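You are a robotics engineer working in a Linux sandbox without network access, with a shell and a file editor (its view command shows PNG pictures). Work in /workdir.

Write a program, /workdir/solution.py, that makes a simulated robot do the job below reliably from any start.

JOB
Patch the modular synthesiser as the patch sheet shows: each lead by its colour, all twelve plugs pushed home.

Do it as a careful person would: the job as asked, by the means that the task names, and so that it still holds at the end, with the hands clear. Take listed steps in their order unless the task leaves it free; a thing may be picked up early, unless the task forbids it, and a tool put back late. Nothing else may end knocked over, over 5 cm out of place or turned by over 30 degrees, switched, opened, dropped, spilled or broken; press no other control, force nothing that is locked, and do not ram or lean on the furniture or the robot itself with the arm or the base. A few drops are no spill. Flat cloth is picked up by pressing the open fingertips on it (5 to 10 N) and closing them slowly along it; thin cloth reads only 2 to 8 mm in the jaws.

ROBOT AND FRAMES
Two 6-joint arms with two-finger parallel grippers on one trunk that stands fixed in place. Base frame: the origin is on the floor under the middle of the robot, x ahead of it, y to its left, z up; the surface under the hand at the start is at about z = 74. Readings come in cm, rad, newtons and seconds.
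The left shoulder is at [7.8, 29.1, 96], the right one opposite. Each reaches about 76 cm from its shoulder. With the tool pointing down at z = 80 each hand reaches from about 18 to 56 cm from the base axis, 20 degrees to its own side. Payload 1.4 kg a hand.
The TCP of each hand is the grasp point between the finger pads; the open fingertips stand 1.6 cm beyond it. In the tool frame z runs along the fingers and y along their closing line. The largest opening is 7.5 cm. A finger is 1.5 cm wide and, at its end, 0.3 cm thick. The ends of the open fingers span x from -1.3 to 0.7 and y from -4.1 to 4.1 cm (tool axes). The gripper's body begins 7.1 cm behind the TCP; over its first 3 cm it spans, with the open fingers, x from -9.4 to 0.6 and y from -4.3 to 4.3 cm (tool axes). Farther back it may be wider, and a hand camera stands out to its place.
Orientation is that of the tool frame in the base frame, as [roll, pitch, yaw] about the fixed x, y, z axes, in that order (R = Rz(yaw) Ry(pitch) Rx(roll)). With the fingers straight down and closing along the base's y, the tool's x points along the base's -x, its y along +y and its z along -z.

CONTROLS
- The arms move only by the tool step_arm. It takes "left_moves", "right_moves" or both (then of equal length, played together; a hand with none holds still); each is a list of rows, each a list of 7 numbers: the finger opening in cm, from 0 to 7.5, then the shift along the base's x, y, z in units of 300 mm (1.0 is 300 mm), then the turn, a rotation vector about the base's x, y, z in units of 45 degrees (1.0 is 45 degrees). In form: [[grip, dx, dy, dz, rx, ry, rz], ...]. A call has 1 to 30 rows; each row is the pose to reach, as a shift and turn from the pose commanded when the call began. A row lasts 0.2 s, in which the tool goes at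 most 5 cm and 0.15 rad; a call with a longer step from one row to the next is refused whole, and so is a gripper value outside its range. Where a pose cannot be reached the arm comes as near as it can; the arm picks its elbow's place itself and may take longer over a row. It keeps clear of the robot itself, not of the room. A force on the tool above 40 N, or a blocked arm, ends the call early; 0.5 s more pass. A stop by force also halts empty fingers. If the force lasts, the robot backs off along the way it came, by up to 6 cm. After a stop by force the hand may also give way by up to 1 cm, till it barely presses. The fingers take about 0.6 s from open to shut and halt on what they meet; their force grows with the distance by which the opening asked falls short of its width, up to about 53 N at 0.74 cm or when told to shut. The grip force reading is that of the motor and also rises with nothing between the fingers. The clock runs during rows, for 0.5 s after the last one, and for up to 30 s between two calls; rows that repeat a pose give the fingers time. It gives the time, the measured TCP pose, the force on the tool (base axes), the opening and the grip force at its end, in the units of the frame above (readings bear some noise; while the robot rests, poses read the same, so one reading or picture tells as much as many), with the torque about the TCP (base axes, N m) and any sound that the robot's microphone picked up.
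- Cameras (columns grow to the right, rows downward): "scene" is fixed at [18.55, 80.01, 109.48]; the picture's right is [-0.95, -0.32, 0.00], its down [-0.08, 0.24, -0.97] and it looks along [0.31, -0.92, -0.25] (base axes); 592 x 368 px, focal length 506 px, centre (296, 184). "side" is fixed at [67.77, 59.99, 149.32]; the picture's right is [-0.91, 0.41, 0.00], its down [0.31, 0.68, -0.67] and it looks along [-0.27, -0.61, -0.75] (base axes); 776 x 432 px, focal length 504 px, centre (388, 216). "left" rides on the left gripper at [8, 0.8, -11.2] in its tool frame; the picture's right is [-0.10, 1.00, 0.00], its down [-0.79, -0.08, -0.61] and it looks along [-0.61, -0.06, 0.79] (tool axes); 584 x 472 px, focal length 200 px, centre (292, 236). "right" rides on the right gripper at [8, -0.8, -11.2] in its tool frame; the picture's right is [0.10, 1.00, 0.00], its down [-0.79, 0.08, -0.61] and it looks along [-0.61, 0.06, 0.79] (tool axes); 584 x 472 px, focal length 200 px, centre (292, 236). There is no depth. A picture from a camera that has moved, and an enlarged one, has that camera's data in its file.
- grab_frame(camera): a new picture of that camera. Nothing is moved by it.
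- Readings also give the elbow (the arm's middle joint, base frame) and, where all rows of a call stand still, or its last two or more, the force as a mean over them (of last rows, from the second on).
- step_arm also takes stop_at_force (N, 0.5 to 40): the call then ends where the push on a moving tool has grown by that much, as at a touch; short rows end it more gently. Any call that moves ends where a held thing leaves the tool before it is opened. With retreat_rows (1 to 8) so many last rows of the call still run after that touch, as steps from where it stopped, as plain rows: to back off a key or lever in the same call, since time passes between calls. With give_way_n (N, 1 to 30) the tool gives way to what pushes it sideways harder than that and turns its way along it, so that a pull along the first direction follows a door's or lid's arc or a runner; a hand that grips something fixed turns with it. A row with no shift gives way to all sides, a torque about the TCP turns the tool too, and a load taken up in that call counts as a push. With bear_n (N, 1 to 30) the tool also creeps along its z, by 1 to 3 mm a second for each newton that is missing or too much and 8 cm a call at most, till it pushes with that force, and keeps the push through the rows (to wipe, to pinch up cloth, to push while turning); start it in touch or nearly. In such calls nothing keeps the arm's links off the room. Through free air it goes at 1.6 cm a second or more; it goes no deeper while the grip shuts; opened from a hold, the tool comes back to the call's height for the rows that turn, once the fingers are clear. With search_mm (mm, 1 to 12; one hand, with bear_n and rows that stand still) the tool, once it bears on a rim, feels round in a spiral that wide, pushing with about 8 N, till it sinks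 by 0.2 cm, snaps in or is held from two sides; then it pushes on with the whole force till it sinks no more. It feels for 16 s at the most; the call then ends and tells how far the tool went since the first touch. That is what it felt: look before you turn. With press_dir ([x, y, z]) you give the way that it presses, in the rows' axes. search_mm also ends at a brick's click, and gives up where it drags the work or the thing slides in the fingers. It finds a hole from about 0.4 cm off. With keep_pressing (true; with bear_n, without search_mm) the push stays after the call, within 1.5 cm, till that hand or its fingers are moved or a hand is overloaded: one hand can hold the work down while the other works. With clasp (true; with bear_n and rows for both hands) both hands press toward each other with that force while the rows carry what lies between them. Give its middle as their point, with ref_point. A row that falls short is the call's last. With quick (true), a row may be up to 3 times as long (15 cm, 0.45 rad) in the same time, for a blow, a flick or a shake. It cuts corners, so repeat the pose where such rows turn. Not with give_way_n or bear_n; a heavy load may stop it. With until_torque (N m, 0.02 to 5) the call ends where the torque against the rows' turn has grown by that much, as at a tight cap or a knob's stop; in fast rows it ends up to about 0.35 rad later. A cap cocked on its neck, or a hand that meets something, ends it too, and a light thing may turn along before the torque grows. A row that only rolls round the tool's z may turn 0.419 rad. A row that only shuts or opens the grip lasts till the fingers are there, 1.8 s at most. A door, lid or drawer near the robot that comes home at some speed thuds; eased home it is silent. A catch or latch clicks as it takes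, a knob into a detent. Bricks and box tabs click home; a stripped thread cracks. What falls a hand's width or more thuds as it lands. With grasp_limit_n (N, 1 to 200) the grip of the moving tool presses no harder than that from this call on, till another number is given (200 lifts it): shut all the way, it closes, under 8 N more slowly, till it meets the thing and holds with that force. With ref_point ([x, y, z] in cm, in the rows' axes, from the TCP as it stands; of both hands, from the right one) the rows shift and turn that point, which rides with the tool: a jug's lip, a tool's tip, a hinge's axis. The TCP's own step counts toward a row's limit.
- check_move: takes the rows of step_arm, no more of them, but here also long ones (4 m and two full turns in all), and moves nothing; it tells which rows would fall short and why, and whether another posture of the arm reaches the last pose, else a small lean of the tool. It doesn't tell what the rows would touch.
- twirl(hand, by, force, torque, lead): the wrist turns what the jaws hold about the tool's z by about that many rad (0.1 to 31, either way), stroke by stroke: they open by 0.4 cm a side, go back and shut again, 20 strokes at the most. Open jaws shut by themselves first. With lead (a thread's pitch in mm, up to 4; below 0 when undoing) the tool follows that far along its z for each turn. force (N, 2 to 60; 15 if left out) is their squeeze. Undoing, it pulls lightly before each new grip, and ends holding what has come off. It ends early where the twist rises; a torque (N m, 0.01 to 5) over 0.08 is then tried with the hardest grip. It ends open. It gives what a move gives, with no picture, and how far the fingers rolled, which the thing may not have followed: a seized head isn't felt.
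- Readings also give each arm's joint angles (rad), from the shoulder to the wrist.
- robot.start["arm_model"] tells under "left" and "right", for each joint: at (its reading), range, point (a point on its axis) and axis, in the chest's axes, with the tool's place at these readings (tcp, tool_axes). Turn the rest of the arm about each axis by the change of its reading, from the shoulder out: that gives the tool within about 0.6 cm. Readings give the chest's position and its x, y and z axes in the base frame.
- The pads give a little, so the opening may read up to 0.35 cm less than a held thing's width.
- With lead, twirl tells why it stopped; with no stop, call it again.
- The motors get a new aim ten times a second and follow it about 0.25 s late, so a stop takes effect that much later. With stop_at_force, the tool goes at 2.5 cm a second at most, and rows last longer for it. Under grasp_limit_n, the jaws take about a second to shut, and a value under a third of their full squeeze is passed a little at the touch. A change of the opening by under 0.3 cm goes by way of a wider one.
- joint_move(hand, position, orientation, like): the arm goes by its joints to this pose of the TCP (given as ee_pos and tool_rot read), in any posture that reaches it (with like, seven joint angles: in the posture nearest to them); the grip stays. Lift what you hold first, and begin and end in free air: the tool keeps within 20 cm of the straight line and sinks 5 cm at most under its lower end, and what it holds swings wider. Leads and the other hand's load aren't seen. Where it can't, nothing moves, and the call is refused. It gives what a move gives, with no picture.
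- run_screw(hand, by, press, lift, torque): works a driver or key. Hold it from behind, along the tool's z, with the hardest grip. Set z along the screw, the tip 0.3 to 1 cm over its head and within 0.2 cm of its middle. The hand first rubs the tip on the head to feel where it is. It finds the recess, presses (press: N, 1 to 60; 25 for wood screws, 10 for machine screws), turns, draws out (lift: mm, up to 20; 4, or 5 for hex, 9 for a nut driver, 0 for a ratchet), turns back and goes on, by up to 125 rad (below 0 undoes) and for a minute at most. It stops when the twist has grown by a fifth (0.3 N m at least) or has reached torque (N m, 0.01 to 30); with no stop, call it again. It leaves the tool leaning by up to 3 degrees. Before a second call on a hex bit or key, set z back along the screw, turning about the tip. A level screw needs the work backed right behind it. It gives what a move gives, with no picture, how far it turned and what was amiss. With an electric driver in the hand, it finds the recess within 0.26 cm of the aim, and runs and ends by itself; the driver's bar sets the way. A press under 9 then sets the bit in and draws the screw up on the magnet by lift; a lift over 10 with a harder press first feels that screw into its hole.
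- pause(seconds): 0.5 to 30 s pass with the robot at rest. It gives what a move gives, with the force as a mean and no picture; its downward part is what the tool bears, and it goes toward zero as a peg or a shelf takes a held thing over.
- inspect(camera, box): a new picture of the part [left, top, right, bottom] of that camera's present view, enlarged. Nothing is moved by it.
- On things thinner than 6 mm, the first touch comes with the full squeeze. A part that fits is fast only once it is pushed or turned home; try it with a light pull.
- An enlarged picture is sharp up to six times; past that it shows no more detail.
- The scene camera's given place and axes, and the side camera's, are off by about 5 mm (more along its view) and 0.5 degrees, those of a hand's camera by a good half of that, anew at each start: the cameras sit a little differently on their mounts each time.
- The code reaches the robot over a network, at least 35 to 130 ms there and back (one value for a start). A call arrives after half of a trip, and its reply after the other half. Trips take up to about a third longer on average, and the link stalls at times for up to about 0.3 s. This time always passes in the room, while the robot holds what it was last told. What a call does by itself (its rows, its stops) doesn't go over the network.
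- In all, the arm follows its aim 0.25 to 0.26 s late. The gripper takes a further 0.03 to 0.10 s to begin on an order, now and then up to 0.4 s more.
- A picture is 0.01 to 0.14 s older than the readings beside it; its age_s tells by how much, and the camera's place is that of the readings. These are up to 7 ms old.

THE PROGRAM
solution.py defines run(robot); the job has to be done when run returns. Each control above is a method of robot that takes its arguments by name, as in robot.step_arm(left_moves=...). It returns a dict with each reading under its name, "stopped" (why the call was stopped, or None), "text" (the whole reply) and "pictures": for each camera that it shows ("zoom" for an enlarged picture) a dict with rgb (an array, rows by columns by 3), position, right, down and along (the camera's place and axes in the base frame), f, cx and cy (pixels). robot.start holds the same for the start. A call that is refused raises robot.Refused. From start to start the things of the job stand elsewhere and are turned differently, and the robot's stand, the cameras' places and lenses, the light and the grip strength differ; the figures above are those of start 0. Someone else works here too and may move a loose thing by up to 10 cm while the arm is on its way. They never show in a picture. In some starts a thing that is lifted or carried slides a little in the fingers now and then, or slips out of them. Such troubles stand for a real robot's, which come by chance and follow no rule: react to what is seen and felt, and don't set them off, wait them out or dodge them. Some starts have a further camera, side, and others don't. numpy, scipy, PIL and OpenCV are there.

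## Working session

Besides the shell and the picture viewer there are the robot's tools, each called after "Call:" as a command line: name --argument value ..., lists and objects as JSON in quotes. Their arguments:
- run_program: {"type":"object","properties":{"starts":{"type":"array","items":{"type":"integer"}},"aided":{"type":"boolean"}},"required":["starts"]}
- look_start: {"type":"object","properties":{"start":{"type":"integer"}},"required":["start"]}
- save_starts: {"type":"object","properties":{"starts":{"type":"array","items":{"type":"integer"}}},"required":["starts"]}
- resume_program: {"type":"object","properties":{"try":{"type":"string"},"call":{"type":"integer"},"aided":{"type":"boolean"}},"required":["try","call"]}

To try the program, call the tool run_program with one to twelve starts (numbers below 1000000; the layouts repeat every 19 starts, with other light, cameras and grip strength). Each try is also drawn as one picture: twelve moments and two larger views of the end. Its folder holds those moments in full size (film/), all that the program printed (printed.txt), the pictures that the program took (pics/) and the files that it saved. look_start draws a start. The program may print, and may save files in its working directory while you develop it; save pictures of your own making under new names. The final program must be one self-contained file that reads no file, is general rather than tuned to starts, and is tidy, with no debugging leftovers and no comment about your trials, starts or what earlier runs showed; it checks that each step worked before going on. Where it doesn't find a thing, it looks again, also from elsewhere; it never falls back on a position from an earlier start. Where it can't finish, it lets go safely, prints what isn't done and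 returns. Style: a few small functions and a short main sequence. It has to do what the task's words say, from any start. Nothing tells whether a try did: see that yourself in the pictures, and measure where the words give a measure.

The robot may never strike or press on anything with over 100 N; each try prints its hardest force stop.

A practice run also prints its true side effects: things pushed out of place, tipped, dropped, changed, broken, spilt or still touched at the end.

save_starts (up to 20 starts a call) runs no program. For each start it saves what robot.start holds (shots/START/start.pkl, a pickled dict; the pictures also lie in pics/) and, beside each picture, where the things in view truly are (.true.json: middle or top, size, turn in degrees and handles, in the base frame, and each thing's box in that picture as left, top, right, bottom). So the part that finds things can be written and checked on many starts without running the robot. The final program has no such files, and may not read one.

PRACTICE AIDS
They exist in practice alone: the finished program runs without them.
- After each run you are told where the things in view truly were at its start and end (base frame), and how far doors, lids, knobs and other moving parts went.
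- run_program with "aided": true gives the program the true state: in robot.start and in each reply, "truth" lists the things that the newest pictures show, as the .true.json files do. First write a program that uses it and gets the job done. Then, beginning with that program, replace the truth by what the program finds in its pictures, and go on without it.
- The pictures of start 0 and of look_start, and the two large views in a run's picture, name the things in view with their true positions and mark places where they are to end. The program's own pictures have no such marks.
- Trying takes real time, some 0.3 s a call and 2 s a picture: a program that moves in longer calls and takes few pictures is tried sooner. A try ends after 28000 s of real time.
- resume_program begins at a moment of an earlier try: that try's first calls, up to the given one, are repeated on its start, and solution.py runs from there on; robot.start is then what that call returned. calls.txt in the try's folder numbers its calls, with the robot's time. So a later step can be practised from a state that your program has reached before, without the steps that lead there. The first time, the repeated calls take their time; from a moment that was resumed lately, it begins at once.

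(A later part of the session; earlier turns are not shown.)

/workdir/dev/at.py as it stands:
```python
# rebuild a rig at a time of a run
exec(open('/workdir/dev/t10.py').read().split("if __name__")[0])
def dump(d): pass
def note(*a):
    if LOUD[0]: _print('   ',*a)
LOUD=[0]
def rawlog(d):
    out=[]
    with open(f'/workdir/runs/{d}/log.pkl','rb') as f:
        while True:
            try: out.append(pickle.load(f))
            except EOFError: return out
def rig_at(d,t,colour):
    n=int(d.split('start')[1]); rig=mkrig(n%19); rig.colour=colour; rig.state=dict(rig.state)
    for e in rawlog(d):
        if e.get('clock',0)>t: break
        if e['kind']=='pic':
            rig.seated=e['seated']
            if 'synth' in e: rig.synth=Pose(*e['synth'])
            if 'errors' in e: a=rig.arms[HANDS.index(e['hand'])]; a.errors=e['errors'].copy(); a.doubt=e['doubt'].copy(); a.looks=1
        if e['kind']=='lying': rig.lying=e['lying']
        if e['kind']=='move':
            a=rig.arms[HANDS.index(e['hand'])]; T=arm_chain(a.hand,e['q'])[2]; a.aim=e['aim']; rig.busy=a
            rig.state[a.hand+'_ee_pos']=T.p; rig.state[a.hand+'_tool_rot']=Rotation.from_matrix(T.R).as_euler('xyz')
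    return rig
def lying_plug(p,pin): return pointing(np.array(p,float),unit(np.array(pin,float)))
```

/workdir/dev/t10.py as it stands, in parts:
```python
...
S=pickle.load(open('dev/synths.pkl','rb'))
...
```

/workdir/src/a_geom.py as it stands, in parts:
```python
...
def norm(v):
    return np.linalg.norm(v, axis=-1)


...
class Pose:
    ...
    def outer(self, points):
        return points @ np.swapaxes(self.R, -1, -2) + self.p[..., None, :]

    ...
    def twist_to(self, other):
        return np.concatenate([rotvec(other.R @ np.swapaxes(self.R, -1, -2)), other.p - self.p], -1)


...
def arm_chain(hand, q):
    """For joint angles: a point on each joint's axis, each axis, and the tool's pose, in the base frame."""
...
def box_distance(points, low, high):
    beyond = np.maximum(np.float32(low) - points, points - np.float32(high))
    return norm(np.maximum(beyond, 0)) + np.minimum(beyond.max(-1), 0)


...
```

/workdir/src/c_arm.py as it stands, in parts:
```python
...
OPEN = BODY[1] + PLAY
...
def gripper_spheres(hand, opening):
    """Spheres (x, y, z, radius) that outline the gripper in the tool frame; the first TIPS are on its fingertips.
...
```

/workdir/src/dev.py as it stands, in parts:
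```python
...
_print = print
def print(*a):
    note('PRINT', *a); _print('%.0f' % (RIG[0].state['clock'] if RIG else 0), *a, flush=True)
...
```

```bash
cd /workdir; grep -l check_move dev/*.py runs/*/calls.txt 2>/dev/null | head; grep -h -i -A3 "fall short\|falls short\|would" runs/00[3-9]*/printed.txt | cut -c1-400 | head -30; cat > dev/t112.py <<'EOF'
exec(open('/workdir/dev/at.py').read())
import glob
np.set_printoptions(precision=2,suppress=True,linewidth=200)
for d in sorted(glob.glob('runs/02[1-5]_start*')):
    try: E=rawlog(d[5:])
    except: continue
    last=-99
    for e in E:
        if e['kind']=='move' and not e['text']:
            A=arm_chain(e['hand'],e['aim']); Q=arm_chain(e['hand'],e['q']); tw=Q[2].twist_to(A[2])
            if norm(tw[3:])>2.2 and norm(np.array(e['F']))<4 and e['n']==1 and e['clock']>last+6:
                last=e['clock']; _print(d[5:],'%.0f'%e['clock'],e['hand'][0],e['aim'],e['q'],'tool',A[2].p,'miss',tw[3:],np.array(e['F']))
EOF
python3 dev/t112.py
```

```text
runs/003_start0/calls.txt
left hand would fall short: row 1, 2 (row 1: joint 4 at its end (1 is at the shoulder); short by 16.9 cm and 0.0 rad; no clear posture reaches the last pose from here)
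dict_keys(['stopped', 'text', 'left hand would fall short', 'truth', 'pictures'])
clock: 3.8
left_ee_pos: [30.01, 15.2, 97.63]
left_tool_rot: [3.14, 0.012, 3.138]
021_start107 55 l [-0.06  1.21  1.06  0.19 -0.54  0.52] [-0.06  1.19  1.02  0.18 -0.55  0.52] tool [66.2  19.48 74.17] miss [-1.55  0.2  -2.29] [-1.2  1.4  2.3]
021_start107 225 r [0.46 0.9  1.17 1.23 0.   0.08] [ 0.45  0.96  1.19  1.16 -0.    0.08] tool [ 40.75 -12.52  82.84] miss [-0.41 -0.07  2.88] [ 1.7  1.1 -0.6]
021_start107 516 l [-1.01  0.82  1.58 -0.26  0.66 -0.42] [-1.02  0.87  1.54 -0.19  0.63 -0.42] tool [ 44.32 -14.81  84.8 ] miss [0.77 0.32 2.36] [ 1.3 -1.8 -1. ]
021_start108 360 l [-0.39  1.2   0.64  0.18  0.56 -0.27] [-0.4   1.23  0.65  0.17  0.57 -0.27] tool [73.63 10.4  91.69] miss [ 0.33 -0.07  2.66] [ 0.1  0.  -0.3]
021_start108 409 l [-0.37  1.16  0.71  0.14  0.45 -0.21] [-0.37  1.2   0.7   0.14  0.45 -0.21] tool [73.82 10.84 91.63] miss [0.13 0.11 2.61] [ 0.1  0.6 -1.3]
021_start108 705 r [ 1.01  1.46  0.6   0.77 -0.44 -1.55] [ 1.01  1.45  0.52  0.78 -0.49 -1.56] tool [46.76 14.   73.17] miss [-1.28 -1.45 -3.76] [-0.6 -0.3  3.6]
021_start108 793 r [ 0.94  1.22  0.95 -0.29 -0.11 -0.07] [ 0.94  1.25  0.96 -0.28 -0.11 -0.07] tool [50.44 26.57 84.69] miss [0.5  0.49 2.36] [ 1.5  2.1 -1.2]
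021_start108 834 r [ 0.92  1.37  0.82 -0.18 -0.01 -0.09] [ 0.92  1.39  0.71 -0.12 -0.01 -0.09] tool [49.74 26.23 77.84] miss [-0.72 -0.91 -1.88] [1.  1.7 1.6]
021_start108 912 l [ 0.29  0.62  1.81  1.15 -0.04 -0.17] [ 0.29  0.67  1.87  1.04 -0.05 -0.17] tool [29.09 35.41 83.05] miss [0.74 0.23 3.18] [ 0.3  0.7 -0.9]
021_start108 1095 l [-0.28  0.83  1.69  0.15 -0.25  0.41] [-0.28  0.8   1.68  0.13 -0.25  0.41] tool [51.18 14.37 74.01] miss [-1.46  0.33 -2.  ] [ 0.6 -0.1  0.8]
021_start108 1142 l [ 0.26  1.27  0.89  0.5  -0.46  0.65] [ 0.27  1.24  0.86  0.5  -0.48  0.65] tool [64.09 40.04 72.96] miss [-1.53 -0.74 -2.73] [-2.3 -0.4  2.2]
021_start108 1175 l [ 0.31  1.29  0.87  0.5  -0.6   0.78] [ 0.31  1.25  0.87  0.48 -0.62  0.78] tool [64.14 41.14 72.97] miss [-1.39 -0.48 -2.66] [-1.7  0.8  3.5]
021_start109 45 l [-0.04  1.41  0.67  0.62 -0.76  1.03] [-0.04  1.38  0.65  0.62 -0.78  1.03] tool [65.37 18.82 72.63] miss [-1.15  0.02 -2.48] [-0.8 -0.1  3.2]
021_start109 205 l [-0.75  0.8   1.49 -0.02 -0.01  0.02] [-0.75  0.85  1.46  0.06 -0.01  0.02] tool [ 48.82 -10.29  83.79] miss [ 0.67 -0.94  2.48] [ 1.3 -1.6 -0.5]
021_start109 723 r [0.6  0.87 0.52 1.45 0.19 1.07] [0.6  0.9  0.42 1.42 0.18 1.06] tool [ 43.27   4.08 100.82] miss [-1.86 -0.77 -1.41] [-1.8 -1.8 -1.9]
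021_start109 1105 r [ 0.43  0.7   1.7   0.23  0.18 -0.29] [ 0.43  0.67  1.69  0.2   0.17 -0.3 ] tool [48.77 -8.29 79.07] miss [-1.71 -0.48 -2.31] [0.4 0.5 3.7]
021_start110 130 r [ 0.24  1.42  0.53  0.83  0.18 -1.41] [ 0.23  1.38  0.53  0.8   0.19 -1.42] tool [ 65.73 -16.83  73.38] miss [-1.61 -0.14 -2.79] [-1.  -0.8  2.8]
021_start110 236 r [ 0.13  1.44  0.55  0.73 -0.12  1.61] [ 0.12  1.42  0.51  0.7  -0.11  1.62] tool [ 68.58 -19.62  73.04] miss [-1.94 -0.3  -3.04] [-0.4  0.3  3.8]
021_start110 260 r [-0.43  0.61  1.61  0.83 -0.1   1.11] [-0.42  0.66  1.63  0.77 -0.1   1.11] tool [ 43.77 -44.9   83.17] miss [ 0.05 -0.33  2.45] [ 0.3 -0.3 -1.3]
021_start110 662 r [-0.15  0.68  1.78  0.48 -0.53 -1.79] [-0.15  0.71  1.8   0.49 -0.52 -1.79] tool [ 47.1  -48.39  82.2 ] miss [ 1.29 -0.34  1.89] [-0.6  0.3 -1.5]
021_start110 745 r [-0.5   0.78  1.7   0.59  0.29 -1.32] [-0.5   0.75  1.69  0.57  0.28 -1.32] tool [ 42.19 -49.21  74.4 ] miss [-1.39  0.77 -1.65] [0.2 0.6 3.9]
021_start111 215 l [-0.45  1.22  0.56  1.42  0.39 -1.61] [-0.45  1.24  0.61  1.39  0.39 -1.6 ] tool [52.76  9.93 81.56] miss [ 0.72 -0.25  2.3 ] [ 1.6 -1.1 -0.8]
021_start111 628 r [ 0.79  1.46  0.58  0.74 -0.31 -1.54] [ 0.79  1.41  0.58  0.67 -0.33 -1.56] tool [55.47  6.3  72.95] miss [-1.54 -1.9  -3.66] [0.4 0.7 3.9]
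021_start111 748 r [ 0.8   1.41  0.66  0.79 -0.33 -1.52] [ 0.81  1.35  0.65  0.77 -0.36 -1.52] tool [53.5   5.5  73.24] miss [-0.99 -1.32 -3.58] [-1.7 -0.4  3.2]
021_start111 816 r [ 0.71  0.97  1.43 -0.43  0.11  0.09] [ 0.72  1.01  1.39 -0.32  0.1   0.09] tool [53.85 13.91 83.31] miss [0.83 0.21 2.6 ] [ 0.2  1.6 -0.3]
021_start111 1044 r [ 0.87  0.99  1.49 -0.6  -0.06  0.11] [ 0.86  1.02  1.45 -0.51 -0.05  0.11] tool [48.69 19.53 83.29] miss [0.21 0.57 2.57] [ 1.2  1.2 -0.9]
021_start112 38 r [-0.1   1.38  0.64  0.69  0.43 -0.65] [-0.1   1.35  0.61  0.69  0.44 -0.65] tool [ 65.48 -31.6   73.03] miss [-1.18 -0.05 -2.11] [-0.5  0.5  2.8]
021_start112 112 l [-0.37  1.49  0.54  0.27 -0.33  0.35] [-0.37  1.46  0.53  0.24 -0.35  0.35] tool [67.89  2.06 73.64] miss [-1.19  0.86 -3.31] [-0.7  0.1  3.6]
021_start113 56 r [ 0.17  1.35  0.77  0.41  0.43 -0.95] [ 0.17  1.31  0.77  0.36  0.44 -0.96] tool [ 68.09 -15.64  73.04] miss [-1.75 -0.6  -3.17] [0.2 0.5 3.3]
021_start113 118 l [ 0.13  1.37  0.7   0.68 -0.72  0.98] [ 0.14  1.34  0.7   0.67 -0.76  0.98] tool [65.   29.43 73.03] miss [-0.85  0.03 -2.21] [-0.2  0.3  2.9]
021_start113 355 r [ 1.02  1.    1.29 -0.12 -0.77  0.51] [ 1.02  1.05  1.26 -0.07 -0.74  0.5 ] tool [46.68 17.23 83.5 ] miss [0.45 0.14 2.45] [ 1.8  1.8 -0.8]
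021_start113 619 r [ 1.01  0.92  1.58 -0.55 -0.84  0.32] [ 1.01  0.97  1.54 -0.47 -0.82  0.32] tool [47.21 13.97 84.8 ] miss [0.39 0.08 2.61] [ 1.3  0.2 -1.4]
021_start113 989 r [ 0.95  0.79  1.58  0.24 -0.98  0.99] [ 0.95  0.82  1.57  0.26 -0.93  0.97] tool [44.56  4.16 83.18] miss [0.48 0.25 2.26] [ 0.8  2.  -0.8]
021_start114 56 r [ 0.17  1.47  0.48  0.8   0.61 -1.  ] [ 0.15  1.47  0.44  0.73  0.6  -1.  ] tool [ 63.99 -13.46  72.73] miss [-2.75  0.61 -2.18] [ 2.5 -1.4  2. ]
021_start114 148 l [-0.25  1.42  0.47  0.87 -0.35  1.26] [-0.24  1.38  0.46  0.81 -0.36  1.28] tool [64.61 13.04 74.68] miss [-2.47  0.24 -3.21] [-1.5  0.8  0.5]
021_start114 228 l [-0.    1.4   0.66  0.48 -0.64  0.73] [-0.    1.38  0.63  0.46 -0.65  0.74] tool [68.43 22.09 73.83] miss [-1.6  -0.17 -2.67] [-2.5  0.   3.1]
021_start114 394 r [ 0.92  0.96  1.35 -0.12 -0.42  0.35] [ 0.92  0.99  1.32 -0.05 -0.41  0.33] tool [47.85 16.35 82.25] miss [0.36 0.8  2.13] [ 1.2  1.2 -0.8]
021_start115 532 r [ 0.79  1.19  0.96  0.82  0.42 -0.95] [ 0.79  1.14  0.95  0.82  0.43 -0.95] tool [40.14  9.56 73.59] miss [-0.66 -0.67 -2.34] [ 0.  -1.8  2.9]
021_start116 38 l [ 0.29  1.23  0.93  0.64 -0.63  0.94] [ 0.29  1.21  0.9   0.64 -0.64  0.95] tool [61.65 39.18 73.83] miss [-1.17 -0.56 -1.9 ] [-1.9  0.5  1.8]
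021_start133 38 l [-0.17  1.37  0.64  0.8  -0.63  1.52] [-0.16  1.34  0.62  0.79 -0.65  1.52] tool [64.1  13.75 74.13] miss [-1.31  0.21 -2.61] [-2.  -0.2  2.6]
021_start133 100 l [-0.16  1.38  0.63  0.59 -0.47  1.02] [-0.16  1.36  0.6   0.59 -0.49  1.03] tool [67.27 15.64 74.1 ] miss [-1.44 -0.01 -2.72] [-1.   0.2  3.1]
021_start133 243 l [-0.77  0.57  1.8  -0.13  0.37 -0.3 ] [-0.77  0.6   1.88 -0.24  0.36 -0.3 ] tool [47.49 -3.71 86.73] miss [ 0.71 -0.3   2.5 ] [ 1.6 -1.  -0.1]
023_start190 54 r [ 0.17  1.43  0.48  0.85  0.65 -1.01] [ 0.16  1.37  0.5   0.82  0.65 -1.01] tool [ 63.76 -13.05  75.45] miss [-1.3   0.17 -2.73] [-1.1 -1.1  2.7]
023_start190 62 r [ 0.17  1.48  0.48  0.84  0.63 -1.01] [ 0.16  1.45  0.47  0.73  0.61 -1.02] tool [ 62.93 -13.2   72.51] miss [-3.43  0.74 -2.37] [3.4 0.3 0.9]
023_start190 103 l [-0.15  1.39  0.54  0.91 -0.44  1.41] [-0.15  1.35  0.54  0.88 -0.44  1.42] tool [64.52 18.05 74.57] miss [-1.26  0.29 -2.14] [0.5 0.  3.2]
023_start190 945 l [-0.75  1.08  1.27  0.57 -0.37 -1.44] [-0.75  1.04  1.27  0.57 -0.41 -1.43] tool [ 36.35 -12.18  74.51] miss [-0.5   0.8  -2.31] [-0.8  0.   3.4]
023_start191 859 l [-0.81  1.34  0.53  1.24 -0.21 -1.49] [-0.79  1.31  0.52  1.18 -0.17 -1.51] tool [ 36.98 -14.09  78.05] miss [-2.98  0.38 -1.39] [3.  0.7 1.6]
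023_start192 387 l [ 0.2   0.6   1.77  1.05 -0.05  0.21] [ 0.19  0.68  1.8   0.94 -0.04  0.2 ] tool [32.85 35.67 82.32] miss [-0.27  0.1   3.34] [ 1.9  0.4 -0.7]
023_start193 36 r [ 0.25  1.32  0.69  0.9   0.23 -1.33] [ 0.25  1.29  0.67  0.91  0.23 -1.33] tool [ 61.47 -16.55  73.7 ] miss [-0.88 -0.43 -2.2 ] [-0.9  0.1  3.2]
023_start193 301 r [ 0.87  0.63  1.75  0.04 -0.51  0.45] [ 0.87  0.67  1.74  0.06 -0.47  0.44] tool [43.78  4.95 84.25] miss [0.63 0.3  2.12] [ 1.5  0.6 -0.6]
023_start193 535 r [ 0.93  0.64  2.07 -0.53 -0.78  0.37] [ 0.93  0.68  2.04 -0.46 -0.75  0.37] tool [43.09  2.01 82.61] miss [ 0.46 -0.    2.17] [1.4 1.5 0.3]
023_start197 78 l [ 0.65  1.2   0.94  1.01 -0.1  -1.72] [ 0.65  1.17  0.92  1.01 -0.12 -1.72] tool [50.21 56.01 73.85] miss [-1.   -0.55 -1.95] [-0.2 -1.   3.7]
023_start197 548 l [-0.07  0.92  1.21  1.38 -0.07 -0.32] [-0.07  0.96  1.26  1.31 -0.08 -0.31] tool [40.34 24.93 83.34] miss [ 0.68 -0.26  2.93] [ 0.6  0.5 -0.4]
023_start202 108 l [-0.17  1.4   0.71  0.25 -0.4   0.51] [-0.17  1.37  0.69  0.22 -0.42  0.5 ] tool [70.18 14.15 73.5 ] miss [-1.54  0.64 -3.18] [0.8 0.7 3.4]
023_start202 214 l [-1.05  1.    1.13  0.13  0.74 -0.59] [-1.05  1.05  1.08  0.2   0.71 -0.59] tool [ 45.06 -19.29  85.74] miss [0.74 0.06 2.52] [ 1.7 -2.4 -1.7]
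023_start203 592 r [ 0.93  1.1   1.17 -0.14  0.33 -0.43] [ 0.93  1.15  1.19 -0.18  0.33 -0.43] tool [42.55 25.13 80.55] miss [0.53 0.52 3.21] [ 1.9  2.3 -1.3]
023_start203 604 r [ 1.07  1.29  0.46  1.03 -0.61  0.9 ] [ 1.07  1.3   0.54  0.97 -0.62  0.89] tool [39.71 17.61 82.09] miss [0.27 0.42 2.46] [ 0.4  0.8 -0.9]
023_start204 35 r [ 0.25  1.36  0.64  0.7   0.5  -1.3 ] [ 0.25  1.32  0.66  0.66  0.5  -1.3 ] tool [ 64.8  -10.56  74.43] miss [-1.12 -0.11 -2.31] [-3.2 -0.8  2.1]
023_start204 90 r [ 0.16  1.4   0.71  0.33  0.62 -0.81] [ 0.15  1.38  0.67  0.32  0.64 -0.81] tool [ 68.49 -12.86  73.62] miss [-1.62 -0.26 -3.01] [-0.1 -0.6  3. ]
023_start204 274 r [ 1.05  0.96  1.47 -0.3  -0.98  0.44] [ 1.05  1.    1.44 -0.25 -0.94  0.45] tool [45.57 13.84 83.6 ] miss [ 0.33 -0.16  2.17] [ 0.6  1.7 -1.4]
023_start204 289 r [ 1.03  1.06  1.05  0.37 -0.91  0.77] [ 1.02  1.11  1.03  0.39 -0.87  0.77] tool [46.2  14.77 83.99] miss [0.43 0.04 2.55] [ 1.1  2.4 -1.1]
023_start205 407 l [-0.82  1.28  0.46  1.35 -0.02 -1.85] [-0.82  1.32  0.37  1.31 -0.02 -1.84] tool [ 39.85 -13.28  81.34] miss [-1.78  1.6  -0.83] [-1.7  2.  -0.2]
023_start206 863 r [ 0.73  0.97  1.37 -0.29  0.06  0.08] [ 0.73  1.    1.34 -0.22  0.05  0.08] tool [53.57 14.23 83.56] miss [0.74 0.35 2.35] [ 2.7  1.  -0.4]
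023_start206 1010 r [ 0.87  0.99  1.5  -0.59 -0.07  0.13] [ 0.87  1.03  1.45 -0.49 -0.06  0.13] tool [48.44 19.41 82.87] miss [0.21 0.4  2.66] [ 0.7  1.  -1.6]
023_start206 1163 l [-0.59  1.16  0.89  0.67  1.12 -1.07] [-0.59  1.17  0.93  0.68  1.08 -1.07] tool [60.04  9.69 83.22] miss [ 1.   -0.28  2.05] [ 0.   0.7 -0.8]
023_start208 116 l [ 0.15  1.31  0.84  0.56 -0.75  0.88] [ 0.15  1.29  0.82  0.56 -0.77  0.9 ] tool [64.42 29.74 73.2 ] miss [-1.15 -0.26 -2.07] [-2.9 -0.2  2.4]
023_start208 563 r [ 0.98  0.9   1.47 -0.18 -0.73  0.48] [ 0.98  0.93  1.45 -0.13 -0.71  0.48] tool [46.81 13.84 83.83] miss [0.7  0.26 2.3 ] [ 0.7  0.5 -1.5]
023_start208 747 r [ 0.76  1.17  1.13  0.24  0.52 -0.52] [ 0.77  1.13  1.12  0.22  0.53 -0.52] tool [43.78 15.14 73.64] miss [-0.78 -1.09 -2.49] [-2.2 -1.3  1.4]
024_start209 59 r [ 0.13  1.27  0.64  0.78  0.63 -1.05] [ 0.13  1.28  0.67  0.82  0.62 -1.05] tool [ 65.08 -15.83  79.65] miss [1.82 0.1  1.83] [-2.5 -0.8 -0.6]
024_start209 95 l [-0.16  1.36  0.59  0.89 -0.42  1.43] [-0.16  1.34  0.57  0.82 -0.42  1.44] tool [64.22 17.97 74.43] miss [-2.67  0.35 -2.81] [ 3.1 -0.4  1.9]
024_start209 187 l [ 0.02  1.42  0.62  0.51 -0.7   0.79] [ 0.02  1.4   0.6   0.49 -0.72  0.79] tool [68.38 22.67 73.74] miss [-1.42  0.14 -2.72] [-1.   0.   3.6]
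024_start209 372 l [-0.72  0.7   1.44  0.1   0.37 -0.31] [-0.73  0.74  1.47  0.1   0.38 -0.32] tool [53.04 -5.27 90.06] miss [ 0.71 -0.81  3.07] [-0.2  0.2 -0.7]
024_start209 716 l [-0.57  0.86  1.32  0.95  0.99 -1.6 ] [-0.55  0.92  1.24  0.9   1.   -1.55] tool [50.81 14.89 84.03] miss [-2.39 -0.02  0.76] [-0.4  0.7  1.3]
024_start209 1578 r [0.73 1.12 1.25 0.55 0.3  1.91] [0.73 1.08 1.24 0.54 0.31 1.91] tool [40.07 12.31 73.14] miss [-0.87 -1.07 -2.5 ] [ 0.3 -0.7  3. ]
024_start210 58 l [-0.26  1.41  0.68  0.43 -0.68  1.19] [-0.25  1.38  0.67  0.41 -0.7   1.19] tool [66.22  6.4  73.67] miss [-1.49  0.18 -3.04] [ 0.2 -0.2  2.6]
024_start210 300 r [0.19 0.78 1.5  0.88 0.48 1.19] [0.19 0.84 1.51 0.78 0.47 1.19] tool [ 44.13 -11.1   82.93] miss [-1.   -0.06  2.62] [ 1.7  0.9 -0.6]
024_start210 432 r [ 0.68  1.17  0.93  1.48 -0.59 -0.83] [ 0.68  1.21  0.94  1.44 -0.6  -0.83] tool [ 44.29 -14.5   82.84] miss [0.2  0.17 2.19] [1.3 0.6 0.1]
024_start210 1231 r [ 0.62  1.09  1.1   1.46 -0.65 -0.79] [ 0.62  1.12  1.14  1.41 -0.65 -0.79] tool [ 43.47 -18.59  84.28] miss [0.64 0.39 2.45] [ 0.3 -0.5 -1.3]
024_start210 1328 l [-1.    0.95  1.47 -0.27  0.91 -0.45] [-1.    0.99  1.43 -0.21  0.87 -0.46] tool [ 47.39 -12.47  83.25] miss [0.44 0.24 2.16] [ 1.6 -0.9 -0.6]
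024_start210 1625 l [-0.79  0.79  2.02 -0.45  0.59 -0.78] [-0.8   0.77  2.01 -0.46  0.6  -0.79] tool [44.81  0.49 74.8 ] miss [-0.63  1.24 -1.79] [-2.2 -0.6  2.9]
024_start210 1687 l [-0.42  0.71  1.77  0.58  0.23 -1.34] [-0.43  0.69  1.74  0.56  0.23 -1.34] tool [42.14 13.24 75.74] miss [-1.76  1.24 -1.51] [ 0.5 -0.1  0.2]
024_start211 34 l [ 0.31  1.23  0.96  0.58 -0.7   0.94] [ 0.31  1.21  0.94  0.56 -0.72  0.94] tool [61.86 39.39 73.75] miss [-1.21 -0.44 -1.96] [-0.5 -0.7  3.3]
024_start213 97 l [-0.23  1.44  0.64  0.48 -0.63  0.65] [-0.22  1.41  0.6   0.48 -0.65  0.66] tool [64.53  8.65 72.23] miss [-1.61  0.25 -2.86] [-1.3  0.8  2.4]
024_start213 432 r [ 0.61  0.87  1.54  1.14 -0.56 -0.81] [ 0.61  0.91  1.56  1.09 -0.55 -0.81] tool [ 38.95 -20.98  81.81] miss [0.43 0.3  2.17] [-0.3 -0.3 -0.4]
024_start215 101 r [ 0.3   1.52  0.51  0.3   0.45 -0.55] [ 0.3   1.5   0.47  0.25  0.46 -0.56] tool [68.86 -5.11 73.13] miss [-2.03 -0.69 -3.85] [-2.1 -1.3  2.1]
024_start215 691 r [ 0.23  0.54  1.97 -0.14  0.71 -0.59] [ 0.24  0.59  1.95 -0.1   0.68 -0.58] tool [ 50.04 -10.3   84.54] miss [0.45 0.29 2.3 ] [ 2.2  1.2 -1.2]
024_start215 1361 l [-1.04  0.98  1.13  0.68  1.03 -1.11] [-1.03  1.01  1.14  0.68  0.98 -1.09] tool [43.39 -9.36 84.46] miss [ 0.69 -0.39  2.28] [ 0.1  0.1 -1.2]
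024_start215 1390 l [-1.1   1.36  0.77  0.26  0.32 -0.2 ] [-1.11  1.33  0.76  0.21  0.32 -0.21] tool [ 39.07 -25.71  73.41] miss [-0.69  1.97 -3.46] [0.2 0.6 3.9]
024_start215 1442 l [-1.06  0.99  1.27 -0.18  0.4  -0.15] [-1.06  1.03  1.25 -0.13  0.37 -0.15] tool [ 42.76 -23.67  84.49] miss [ 0.74 -0.27  2.39] [ 0.5 -2.   0.4]
024_start216 400 l [ 0.6   0.32  2.9  -1.17  0.32 -0.16] [ 0.6   0.45  2.79 -1.35  0.35 -0.15] tool [30.8  52.45 81.51] miss [-3.44 -3.02 -1.89] [-1.4 -1.1  0.2]
024_start218 36 l [-0.14  1.42  0.59  0.64 -0.63  0.85] [-0.13  1.38  0.58  0.64 -0.66  0.85] tool [65.53 14.71 73.57] miss [-0.89  0.25 -2.49] [0.9 0.8 3.2]
024_start218 97 r [-0.02  1.41  0.6   0.64  0.48 -0.89] [-0.03  1.37  0.59  0.63  0.49 -0.9 ] tool [ 67.73 -26.75  73.17] miss [-1.15  0.12 -2.51] [-1.7  0.2  3.6]
024_start218 472 r [ 0.76  0.87  1.15  0.28 -0.3   0.28] [ 0.76  0.9   1.19  0.26 -0.3   0.28] tool [53.22  9.58 88.49] miss [0.48 0.53 2.53] [-0.2  0.1 -1.4]
024_start218 1540 l [-0.86  0.72  0.9   1.31  0.02 -0.17] [-0.86  0.67  0.9   1.3   0.04 -0.18] tool [35.04 -4.56 96.24] miss [-0.34 -0.35 -2.33] [-0.8  1.2 -0.9]
024_start218 1547 l [ 0.6  -0.42  1.21  0.99 -0.01  0.  ] [ 0.61 -0.37  1.12  0.98  0.   -0.01] tool [ 28.34  45.26 132.31] miss [-0.47 -0.72 -2.08] [-0.6 -0.7  0.4]
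024_start220 915 r [0.55 0.87 1.74 0.17 0.22 2.02] [0.54 0.84 1.74 0.15 0.24 2.03] tool [44.47  2.11 74.24] miss [-0.85 -0.73 -1.93] [ 0.1 -0.5  3.6]
024_start220 1028 l [-1.15  1.02  1.37 -0.36  0.95 -0.47] [-1.15  1.07  1.38 -0.4   0.94 -0.47] tool [ 42.27 -20.07  83.96] miss [ 0.39 -0.06  2.4 ] [ 1.2 -1.1 -0.8]
024_start220 1366 r [ 0.31  0.33  2.2  -0.43  0.17 -0.11] [ 0.31  0.36  2.23 -0.43  0.17 -0.11] tool [ 50.81 -13.24  88.19] miss [1.2  0.37 2.17] [-0.2 -0.5 -1.3]
024_start222 1417 l [-0.5   1.01  1.49  0.55  0.47  1.81] [-0.51  0.98  1.48  0.55  0.5   1.8 ] tool [52.22 17.5  73.76] miss [-0.95  0.61 -1.96] [ 0.1 -0.4  3.5]
024_start225 261 l [-0.53  0.96  1.58  0.14  0.58 -0.42] [-0.54  0.92  1.57  0.14  0.59 -0.43] tool [52.1  11.87 72.83] miss [-0.91  0.76 -2.11] [-1.7  0.8  3.3]
024_start225 389 l [-0.2   0.78  1.8   1.32  0.32  0.4 ] [-0.2   0.87  1.76  1.28  0.31  0.41] tool [27.06 32.69 83.38] miss [-0.55  0.14  2.18] [ 0.7 -0.7 -0.7]
025_start228 134 l [-0.22  1.42  0.47  0.91 -0.47  1.39] [-0.22  1.39  0.46  0.89 -0.48  1.4 ] tool [64.11 13.   74.59] miss [-1.5   0.06 -2.68] [-2.8  1.1  2.5]
025_start228 173 l [-0.21  1.35  0.66  0.76 -0.5   1.52] [-0.2   1.3   0.69  0.71 -0.51  1.53] tool [64.84 13.41 74.35] miss [-1.52  0.35 -2.53] [-0.1  0.5  2.8]
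025_start228 789 l [-0.26  0.52  2.75 -1.5   0.25 -0.04] [-0.23  0.66  2.63 -1.51  0.21 -0.03] tool [45.69 23.39 84.82] miss [-2.71 -0.14  2.34] [ 0.2  0.4 -2.2]
025_start228 797 l [-0.93  0.34  1.78  1.02  0.42  1.65] [-0.88  0.39  1.75  0.98  0.4   1.7 ] tool [35.6   8.2  92.32] miss [-1.97 -0.17  1.09] [-0.4  1.1 -1.1]
025_start228 1086 r [ 0.85  1.16  0.75  0.93 -0.18  0.76] [ 0.84  1.19  0.77  0.91 -0.18  0.75] tool [42.75 11.77 79.93] miss [0.28 0.81 2.04] [ 0.1 -0.6 -2.2]
025_start228 1125 r [ 0.97  0.94  1.23  0.68 -0.98  1.22] [ 0.96  0.97  1.23  0.7  -0.94  1.2 ] tool [44.67  5.61 83.09] miss [0.7  0.65 2.18] [-0.4  0.7 -1.2]
025_start229 97 l [-0.13  1.37  0.71  0.4  -0.49  0.54] [-0.12  1.35  0.7   0.37 -0.51  0.54] tool [68.02 16.11 73.75] miss [-1.55 -0.05 -2.54] [-1.3 -0.8  3.1]
025_start232 604 r [0.9  1.07 1.2  0.6  0.04 1.74] [0.89 1.04 1.18 0.6  0.06 1.74] tool [36.21 15.79 74.55] miss [-0.82 -1.16 -2.4 ] [-0.6 -0.7  3.7]
025_start234 38 r [-0.01  1.28  0.82  0.54  0.51 -0.78] [-0.01  1.24  0.83  0.53  0.54 -0.77] tool [ 65.93 -25.03  74.14] miss [-0.78 -0.51 -2.37] [-0.7  0.   3.9]
025_start234 98 r [ 0.31  1.5   0.53  0.29  0.47 -0.58] [ 0.31  1.46  0.53  0.25  0.47 -0.58] tool [68.45 -4.51 73.26] miss [-1.78 -0.38 -3.75] [-0.6 -1.3  2.7]
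025_start235 230 l [ 0.26  0.2   2.75 -0.37  0.55  0.07] [ 0.24 -0.04  2.71 -0.08  0.55  0.05] tool [28.23 45.15 78.39] miss [ 0.17  0.59 -4.24] [ 0.5 -0.4  1.1]
025_start235 237 l [ 0.29  0.3   2.71 -0.41  0.5   0.09] [ 0.24 -0.05  2.72 -0.08  0.54  0.05] tool [29.01 45.4  76.75] miss [ 1.09  0.93 -5.87] [-0.2 -0.7  0.7]
025_start235 265 l [ 0.09  0.47  2.92 -0.99  0.85 -0.03] [-0.03  0.31  2.83 -0.64  0.93 -0.17] tool [27.83 44.37 77.72] miss [-1.82  2.25 -1.96] [ 1.1 -0.4  0.7]
025_start235 277 l [-0.06  0.22  2.93 -0.63  0.95 -0.21] [ 0.06  0.43  2.89 -0.9   0.87 -0.05] tool [27.02 41.71 80.18] miss [-1.95 -2.13  1.86] [ 0.2  0.  -1.5]
025_start235 319 l [ 0.07  0.62  2.99 -1.31  0.85  0.07] [-0.01  0.3   2.85 -0.74  0.92 -0.06] tool [27.6  44.26 77.64] miss [-2.46  1.44 -2.81] [-0.8 -0.1  1.1]
025_start235 342 l [ 0.39  0.35  3.03 -1.18  0.38 -0.13] [ 0.33 -0.04  2.97 -0.67  0.42 -0.17] tool [29.04 45.43 78.55] miss [-0.45  0.73 -3.41] [-0.2  0.1  1.4]
025_start235 348 l [ 0.42  0.46  3.01 -1.2   0.34 -0.11] [ 0.34 -0.04  2.97 -0.68  0.42 -0.16] tool [28.15 45.4  76.17] miss [-1.33  0.69 -5.79] [-0.3 -0.9  1. ]
025_start236 39 r [ 0.07  1.33  0.77  0.53  0.34 -1.08] [ 0.07  1.31  0.73  0.53  0.35 -1.08] tool [ 67.7  -23.8   72.68] miss [-1.79  0.06 -3.14] [-1.7  0.1  3.6]
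025_start237 93 r [-0.04  1.44  0.55  0.66  0.6  -1.  ] [-0.05  1.41  0.54  0.65  0.62 -1.  ] tool [ 67.95 -26.2   73.23] miss [-1.21  0.2  -2.51] [0.9 0.4 3.1]
025_start239 35 r [ 0.08  1.33  0.69  0.81  0.17 -1.56] [ 0.08  1.3   0.67  0.8   0.16 -1.56] tool [ 65.8  -26.86  73.65] miss [-1.28  0.2  -2.31] [ 0.  -0.5  3.7]
025_start241 172 l [-0.57  1.18  1.1   0.5   0.78 -1.05] [-0.58  1.14  1.1   0.49  0.8  -1.05] tool [56.74  8.16 73.48] miss [-0.87  0.74 -2.2 ] [-0.5 -0.4  2.9]
025_start244 595 l [-0.35  1.2   0.96  0.61 -0.23  0.36] [-0.35  1.17  0.94  0.61 -0.23  0.36] tool [57.01  8.97 73.12] miss [-1.3   0.36 -2.09] [-1.7  0.2  2.8]
025_start244 938 l [-0.57  1.31  0.81  0.73  0.68 -0.85] [-0.57  1.28  0.8   0.72  0.7  -0.86] tool [56.88  7.05 72.96] miss [-1.07  0.71 -2.33] [-2.1  1.4  2.8]
025_start245 95 r [-0.06  1.51  0.48  0.6   0.66 -0.87] [-0.06  1.53  0.37  0.63  0.67 -0.88] tool [ 68.9  -26.12  72.21] miss [-1.77  0.11 -3.02] [1.9 0.  2.7]
```

```bash
cd /workdir; cat > dev/t113.py <<'EOF'
exec(open('/workdir/dev/at.py').read())
import glob
np.set_printoptions(precision=1,suppress=True,linewidth=200)
def dist(hand,q):
    T=arm_chain(hand,q)[2]; S=gripper_spheres(hand,OPEN); P=T.outer(S[:,:3]); P[:,1]=abs(P[:,1])
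    D=np.stack([box_distance(P,(-20,-1,76),(17.5,45.5,86)),box_distance(P,(-2,23,76),(14,37,125))])-S[:,3]
    i=np.unravel_index(D.argmin(),D.shape); return D.min(),i[0],S[i[1]],P[i[1]]
R=[]
for d in sorted(glob.glob('runs/02[1-5]_start*')):
    try: E=rawlog(d[5:])
    except: continue
    last=-99
    for e in E:
        if e['kind']=='move' and not e['text']:
            da=dist(e['hand'],e['aim'])
            if da[0]<4.5:
                dq=dist(e['hand'],e['q']); A=arm_chain(e['hand'],e['aim']); Q=arm_chain(e['hand'],e['q']); tw=Q[2].twist_to(A[2])
                if e['clock']>last+4: last=e['clock']; R.append((dq[0],'%s %.0f aim %.1f got %.1f box%d %s %s miss %.1f el %.2f'%(d[5:],e['clock'],da[0],dq[0],dq[1],dq[2],dq[3],norm(tw[3:]),e['q'][2])))
for r in sorted(R)[:45]: _print(r[1])
EOF
python3 dev/t113.py; python3 -c "
from PIL import Image
import glob
print(glob.glob('/workdir/runs/025_start235/*'))"
```

```text
025_start235 231 aim -1.4 got -0.5 box0 [  8.    0.8 -11.2   1.6] [17.4 36.9 87.1] miss 4.3 el 2.71
025_start235 235 aim -0.7 got -0.4 box0 [  8.    0.8 -11.2   1.6] [17.3 37.  87.2] miss 6.0 el 2.72
025_start235 275 aim -1.1 got -0.4 box0 [  8.    0.8 -11.2   1.6] [18.7 35.7 78. ] miss 1.0 el 2.88
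024_start211 330 aim -0.6 got -0.3 box1 [ -4.4   0.  -17.    6. ] [ 13.8  42.4 126.6] miss 0.6 el 1.77
025_start235 352 aim -0.1 got -0.2 box0 [  8.    0.8 -11.2   1.6] [17.8 32.8 87.4] miss 6.4 el 2.91
024_start216 787 aim -0.3 got -0.1 box0 [ 0.6 -4.3 -7.1  0.2] [17.6 42.4 81.8] miss 1.0 el 2.59
025_start235 240 aim -0.4 got -0.1 box0 [  8.    0.8 -11.2   1.6] [17.5 36.9 87.5] miss 0.6 el 2.71
025_start235 347 aim -1.5 got -0.1 box0 [  8.    0.8 -11.2   1.6] [19.  35.7 82. ] miss 6.0 el 2.97
025_start235 320 aim -2.5 got -0.0 box0 [  8.    0.8 -11.2   1.6] [19.1 34.2 80.6] miss 4.0 el 2.86
025_start235 343 aim -0.6 got -0.0 box0 [  8.    0.8 -11.2   1.6] [19.1 35.7 82. ] miss 3.5 el 2.97
025_start235 266 aim -1.7 got 0.1 box0 [  8.    0.8 -11.2   1.6] [19.2 33.1 79.9] miss 3.5 el 2.83
024_start211 1421 aim 0.3 got 0.1 box0 [ 0.7 -1.4  1.6 -0.3] [17.2 43.  76.2] miss 0.8 el 2.26
024_start218 1355 aim 0.3 got 0.1 box0 [  8.    0.8 -11.2   1.6] [19.2  2.3 84.6] miss 1.1 el 2.11
025_start235 386 aim -0.1 got 0.2 box0 [  8.    0.8 -11.2   1.6] [14.3 47.3 81.4] miss 0.8 el 2.89
025_start235 271 aim -1.2 got 0.2 box0 [  8.    0.8 -11.2   1.6] [19.3 34.9 78.7] miss 2.6 el 2.85
025_start245 514 aim 0.7 got 0.3 box0 [  8.    0.8 -11.2   1.6] [17.9 11.7 87.8] miss 0.5 el 1.49
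024_start211 1198 aim 1.0 got 0.4 box0 [ 0.7 -1.4  1.6 -0.3] [17.6 43.5 76. ] miss 1.5 el 2.28
024_start211 1416 aim 0.3 got 0.4 box0 [ 0.7 -1.4  1.6 -0.3] [17.6 43.2 77.1] miss 0.1 el 2.29
024_start211 895 aim 0.7 got 0.4 box0 [ 0.7 -1.4  1.6 -0.3] [17.6 43.  79.7] miss 1.5 el 2.29
025_start235 262 aim 0.0 got 0.4 box0 [  8.    0.8 -11.2   1.6] [19.5 32.8 80.3] miss 0.6 el 2.82
024_start211 1031 aim 0.1 got 0.4 box0 [  8.    0.8 -11.2   1.6] [19.5 40.8 85.4] miss 0.4 el 2.78
025_start235 338 aim 0.3 got 0.5 box0 [  8.    0.8 -11.2   1.6] [19.6 35.8 83. ] miss 1.0 el 2.94
024_start222 887 aim 0.2 got 0.5 box0 [  8.    0.8 -11.2   1.6] [19.6 32.6 83.8] miss 0.4 el 2.75
025_start230 564 aim 0.2 got 0.5 box0 [ -4.4   4.3 -10.    0.2] [17.9 46.1 83.4] miss 1.1 el 2.50
025_start235 391 aim 0.5 got 0.5 box0 [  8.    0.8 -11.2   1.6] [15.2 47.6 80.7] miss 0.0 el 2.87
025_start235 51 aim 0.4 got 0.5 box0 [ -9.4   4.3 -10.    0.2] [18.2 43.3 85. ] miss 0.4 el 2.57
024_start211 1217 aim 1.1 got 0.6 box0 [ 0.7 -1.5  0.5  0. ] [18.  42.7 75.7] miss 1.0 el 2.37
021_start135 593 aim 0.6 got 0.6 box0 [  8.    0.8 -11.2   1.6] [19.4 32.6 87.1] miss 0.2 el 2.55
024_start216 1147 aim 0.1 got 0.6 box0 [-4.4  4.3 -7.1  0.2] [17.8 45.  86.8] miss 0.7 el 2.48
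024_start211 891 aim 1.0 got 0.7 box0 [ 0.7 -1.4  1.6 -0.3] [17.8 43.2 75.9] miss 1.3 el 2.26
025_start235 702 aim -0.2 got 0.7 box0 [  8.    0.8 -11.2   1.6] [19.8 44.9 81.1] miss 1.4 el 2.65
024_start211 1202 aim 0.6 got 0.7 box0 [ 0.7 -1.4  1.6 -0.3] [17.9 43.  79.8] miss 1.6 el 2.27
025_start235 299 aim 1.1 got 0.7 box0 [  8.    0.8 -11.2   1.6] [19.8 35.4 81.4] miss 0.8 el 2.94
023_start192 733 aim 0.3 got 0.7 box0 [  8.    0.8 -11.2   1.6] [19.7 35.6 86.6] miss 0.7 el 2.44
025_start235 381 aim 0.4 got 0.7 box1 [ -4.4   0.  -17.    6. ] [17.7 42.6 97.6] miss 1.0 el 2.89
025_start235 663 aim 0.4 got 0.7 box0 [  8.    0.8 -11.2   1.6] [19.6 46.5 85.8] miss 0.5 el 2.60
023_start192 680 aim 0.7 got 0.7 box0 [-6.9  4.3 -7.1  0.2] [17.2 46.4 84.9] miss 0.6 el 2.46
024_start216 534 aim 0.9 got 0.7 box0 [ 0.6 -4.3 -7.1  0.2] [18.4 43.4 85.9] miss 1.5 el 2.39
023_start197 49 aim 0.5 got 0.7 box0 [-9.4  4.3 -7.1  0.2] [18.3 42.9 86.5] miss 0.5 el 2.51
025_start235 697 aim 0.5 got 0.8 box0 [  8.    0.8 -11.2   1.6] [19.6 46.6 86.1] miss 0.5 el 2.56
024_start216 530 aim 0.9 got 0.8 box0 [ 0.7 -3.  -4.8  0. ] [18.3 45.6 80.6] miss 1.5 el 2.37
025_start235 256 aim 0.1 got 0.8 box0 [  8.    0.8 -11.2   1.6] [19.9 32.1 80.8] miss 0.9 el 2.78
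024_start211 1685 aim 0.1 got 0.8 box0 [  8.    0.8 -11.2   1.6] [17.3 41.5 88.4] miss 0.7 el 2.32
024_start225 1343 aim 0.2 got 0.8 box0 [  8.    0.8 -11.2   1.6] [19.9 34.  81.8] miss 1.3 el 2.66
025_start230 560 aim 0.7 got 0.9 box0 [-4.4  4.3 -7.1  0.2] [16.9 46.6 85. ] miss 0.3 el 2.46
['/workdir/runs/025_start235/film', '/workdir/runs/025_start235/calls.txt', '/workdir/runs/025_start235/solution.py', '/workdir/runs/025_start235/notes.txt', '/workdir/runs/025_start235/printed.txt', '/workdir/runs/025_start235/pics', '/workdir/runs/025_start235/log.pkl', '/workdir/runs/025_start235/film.png']
```

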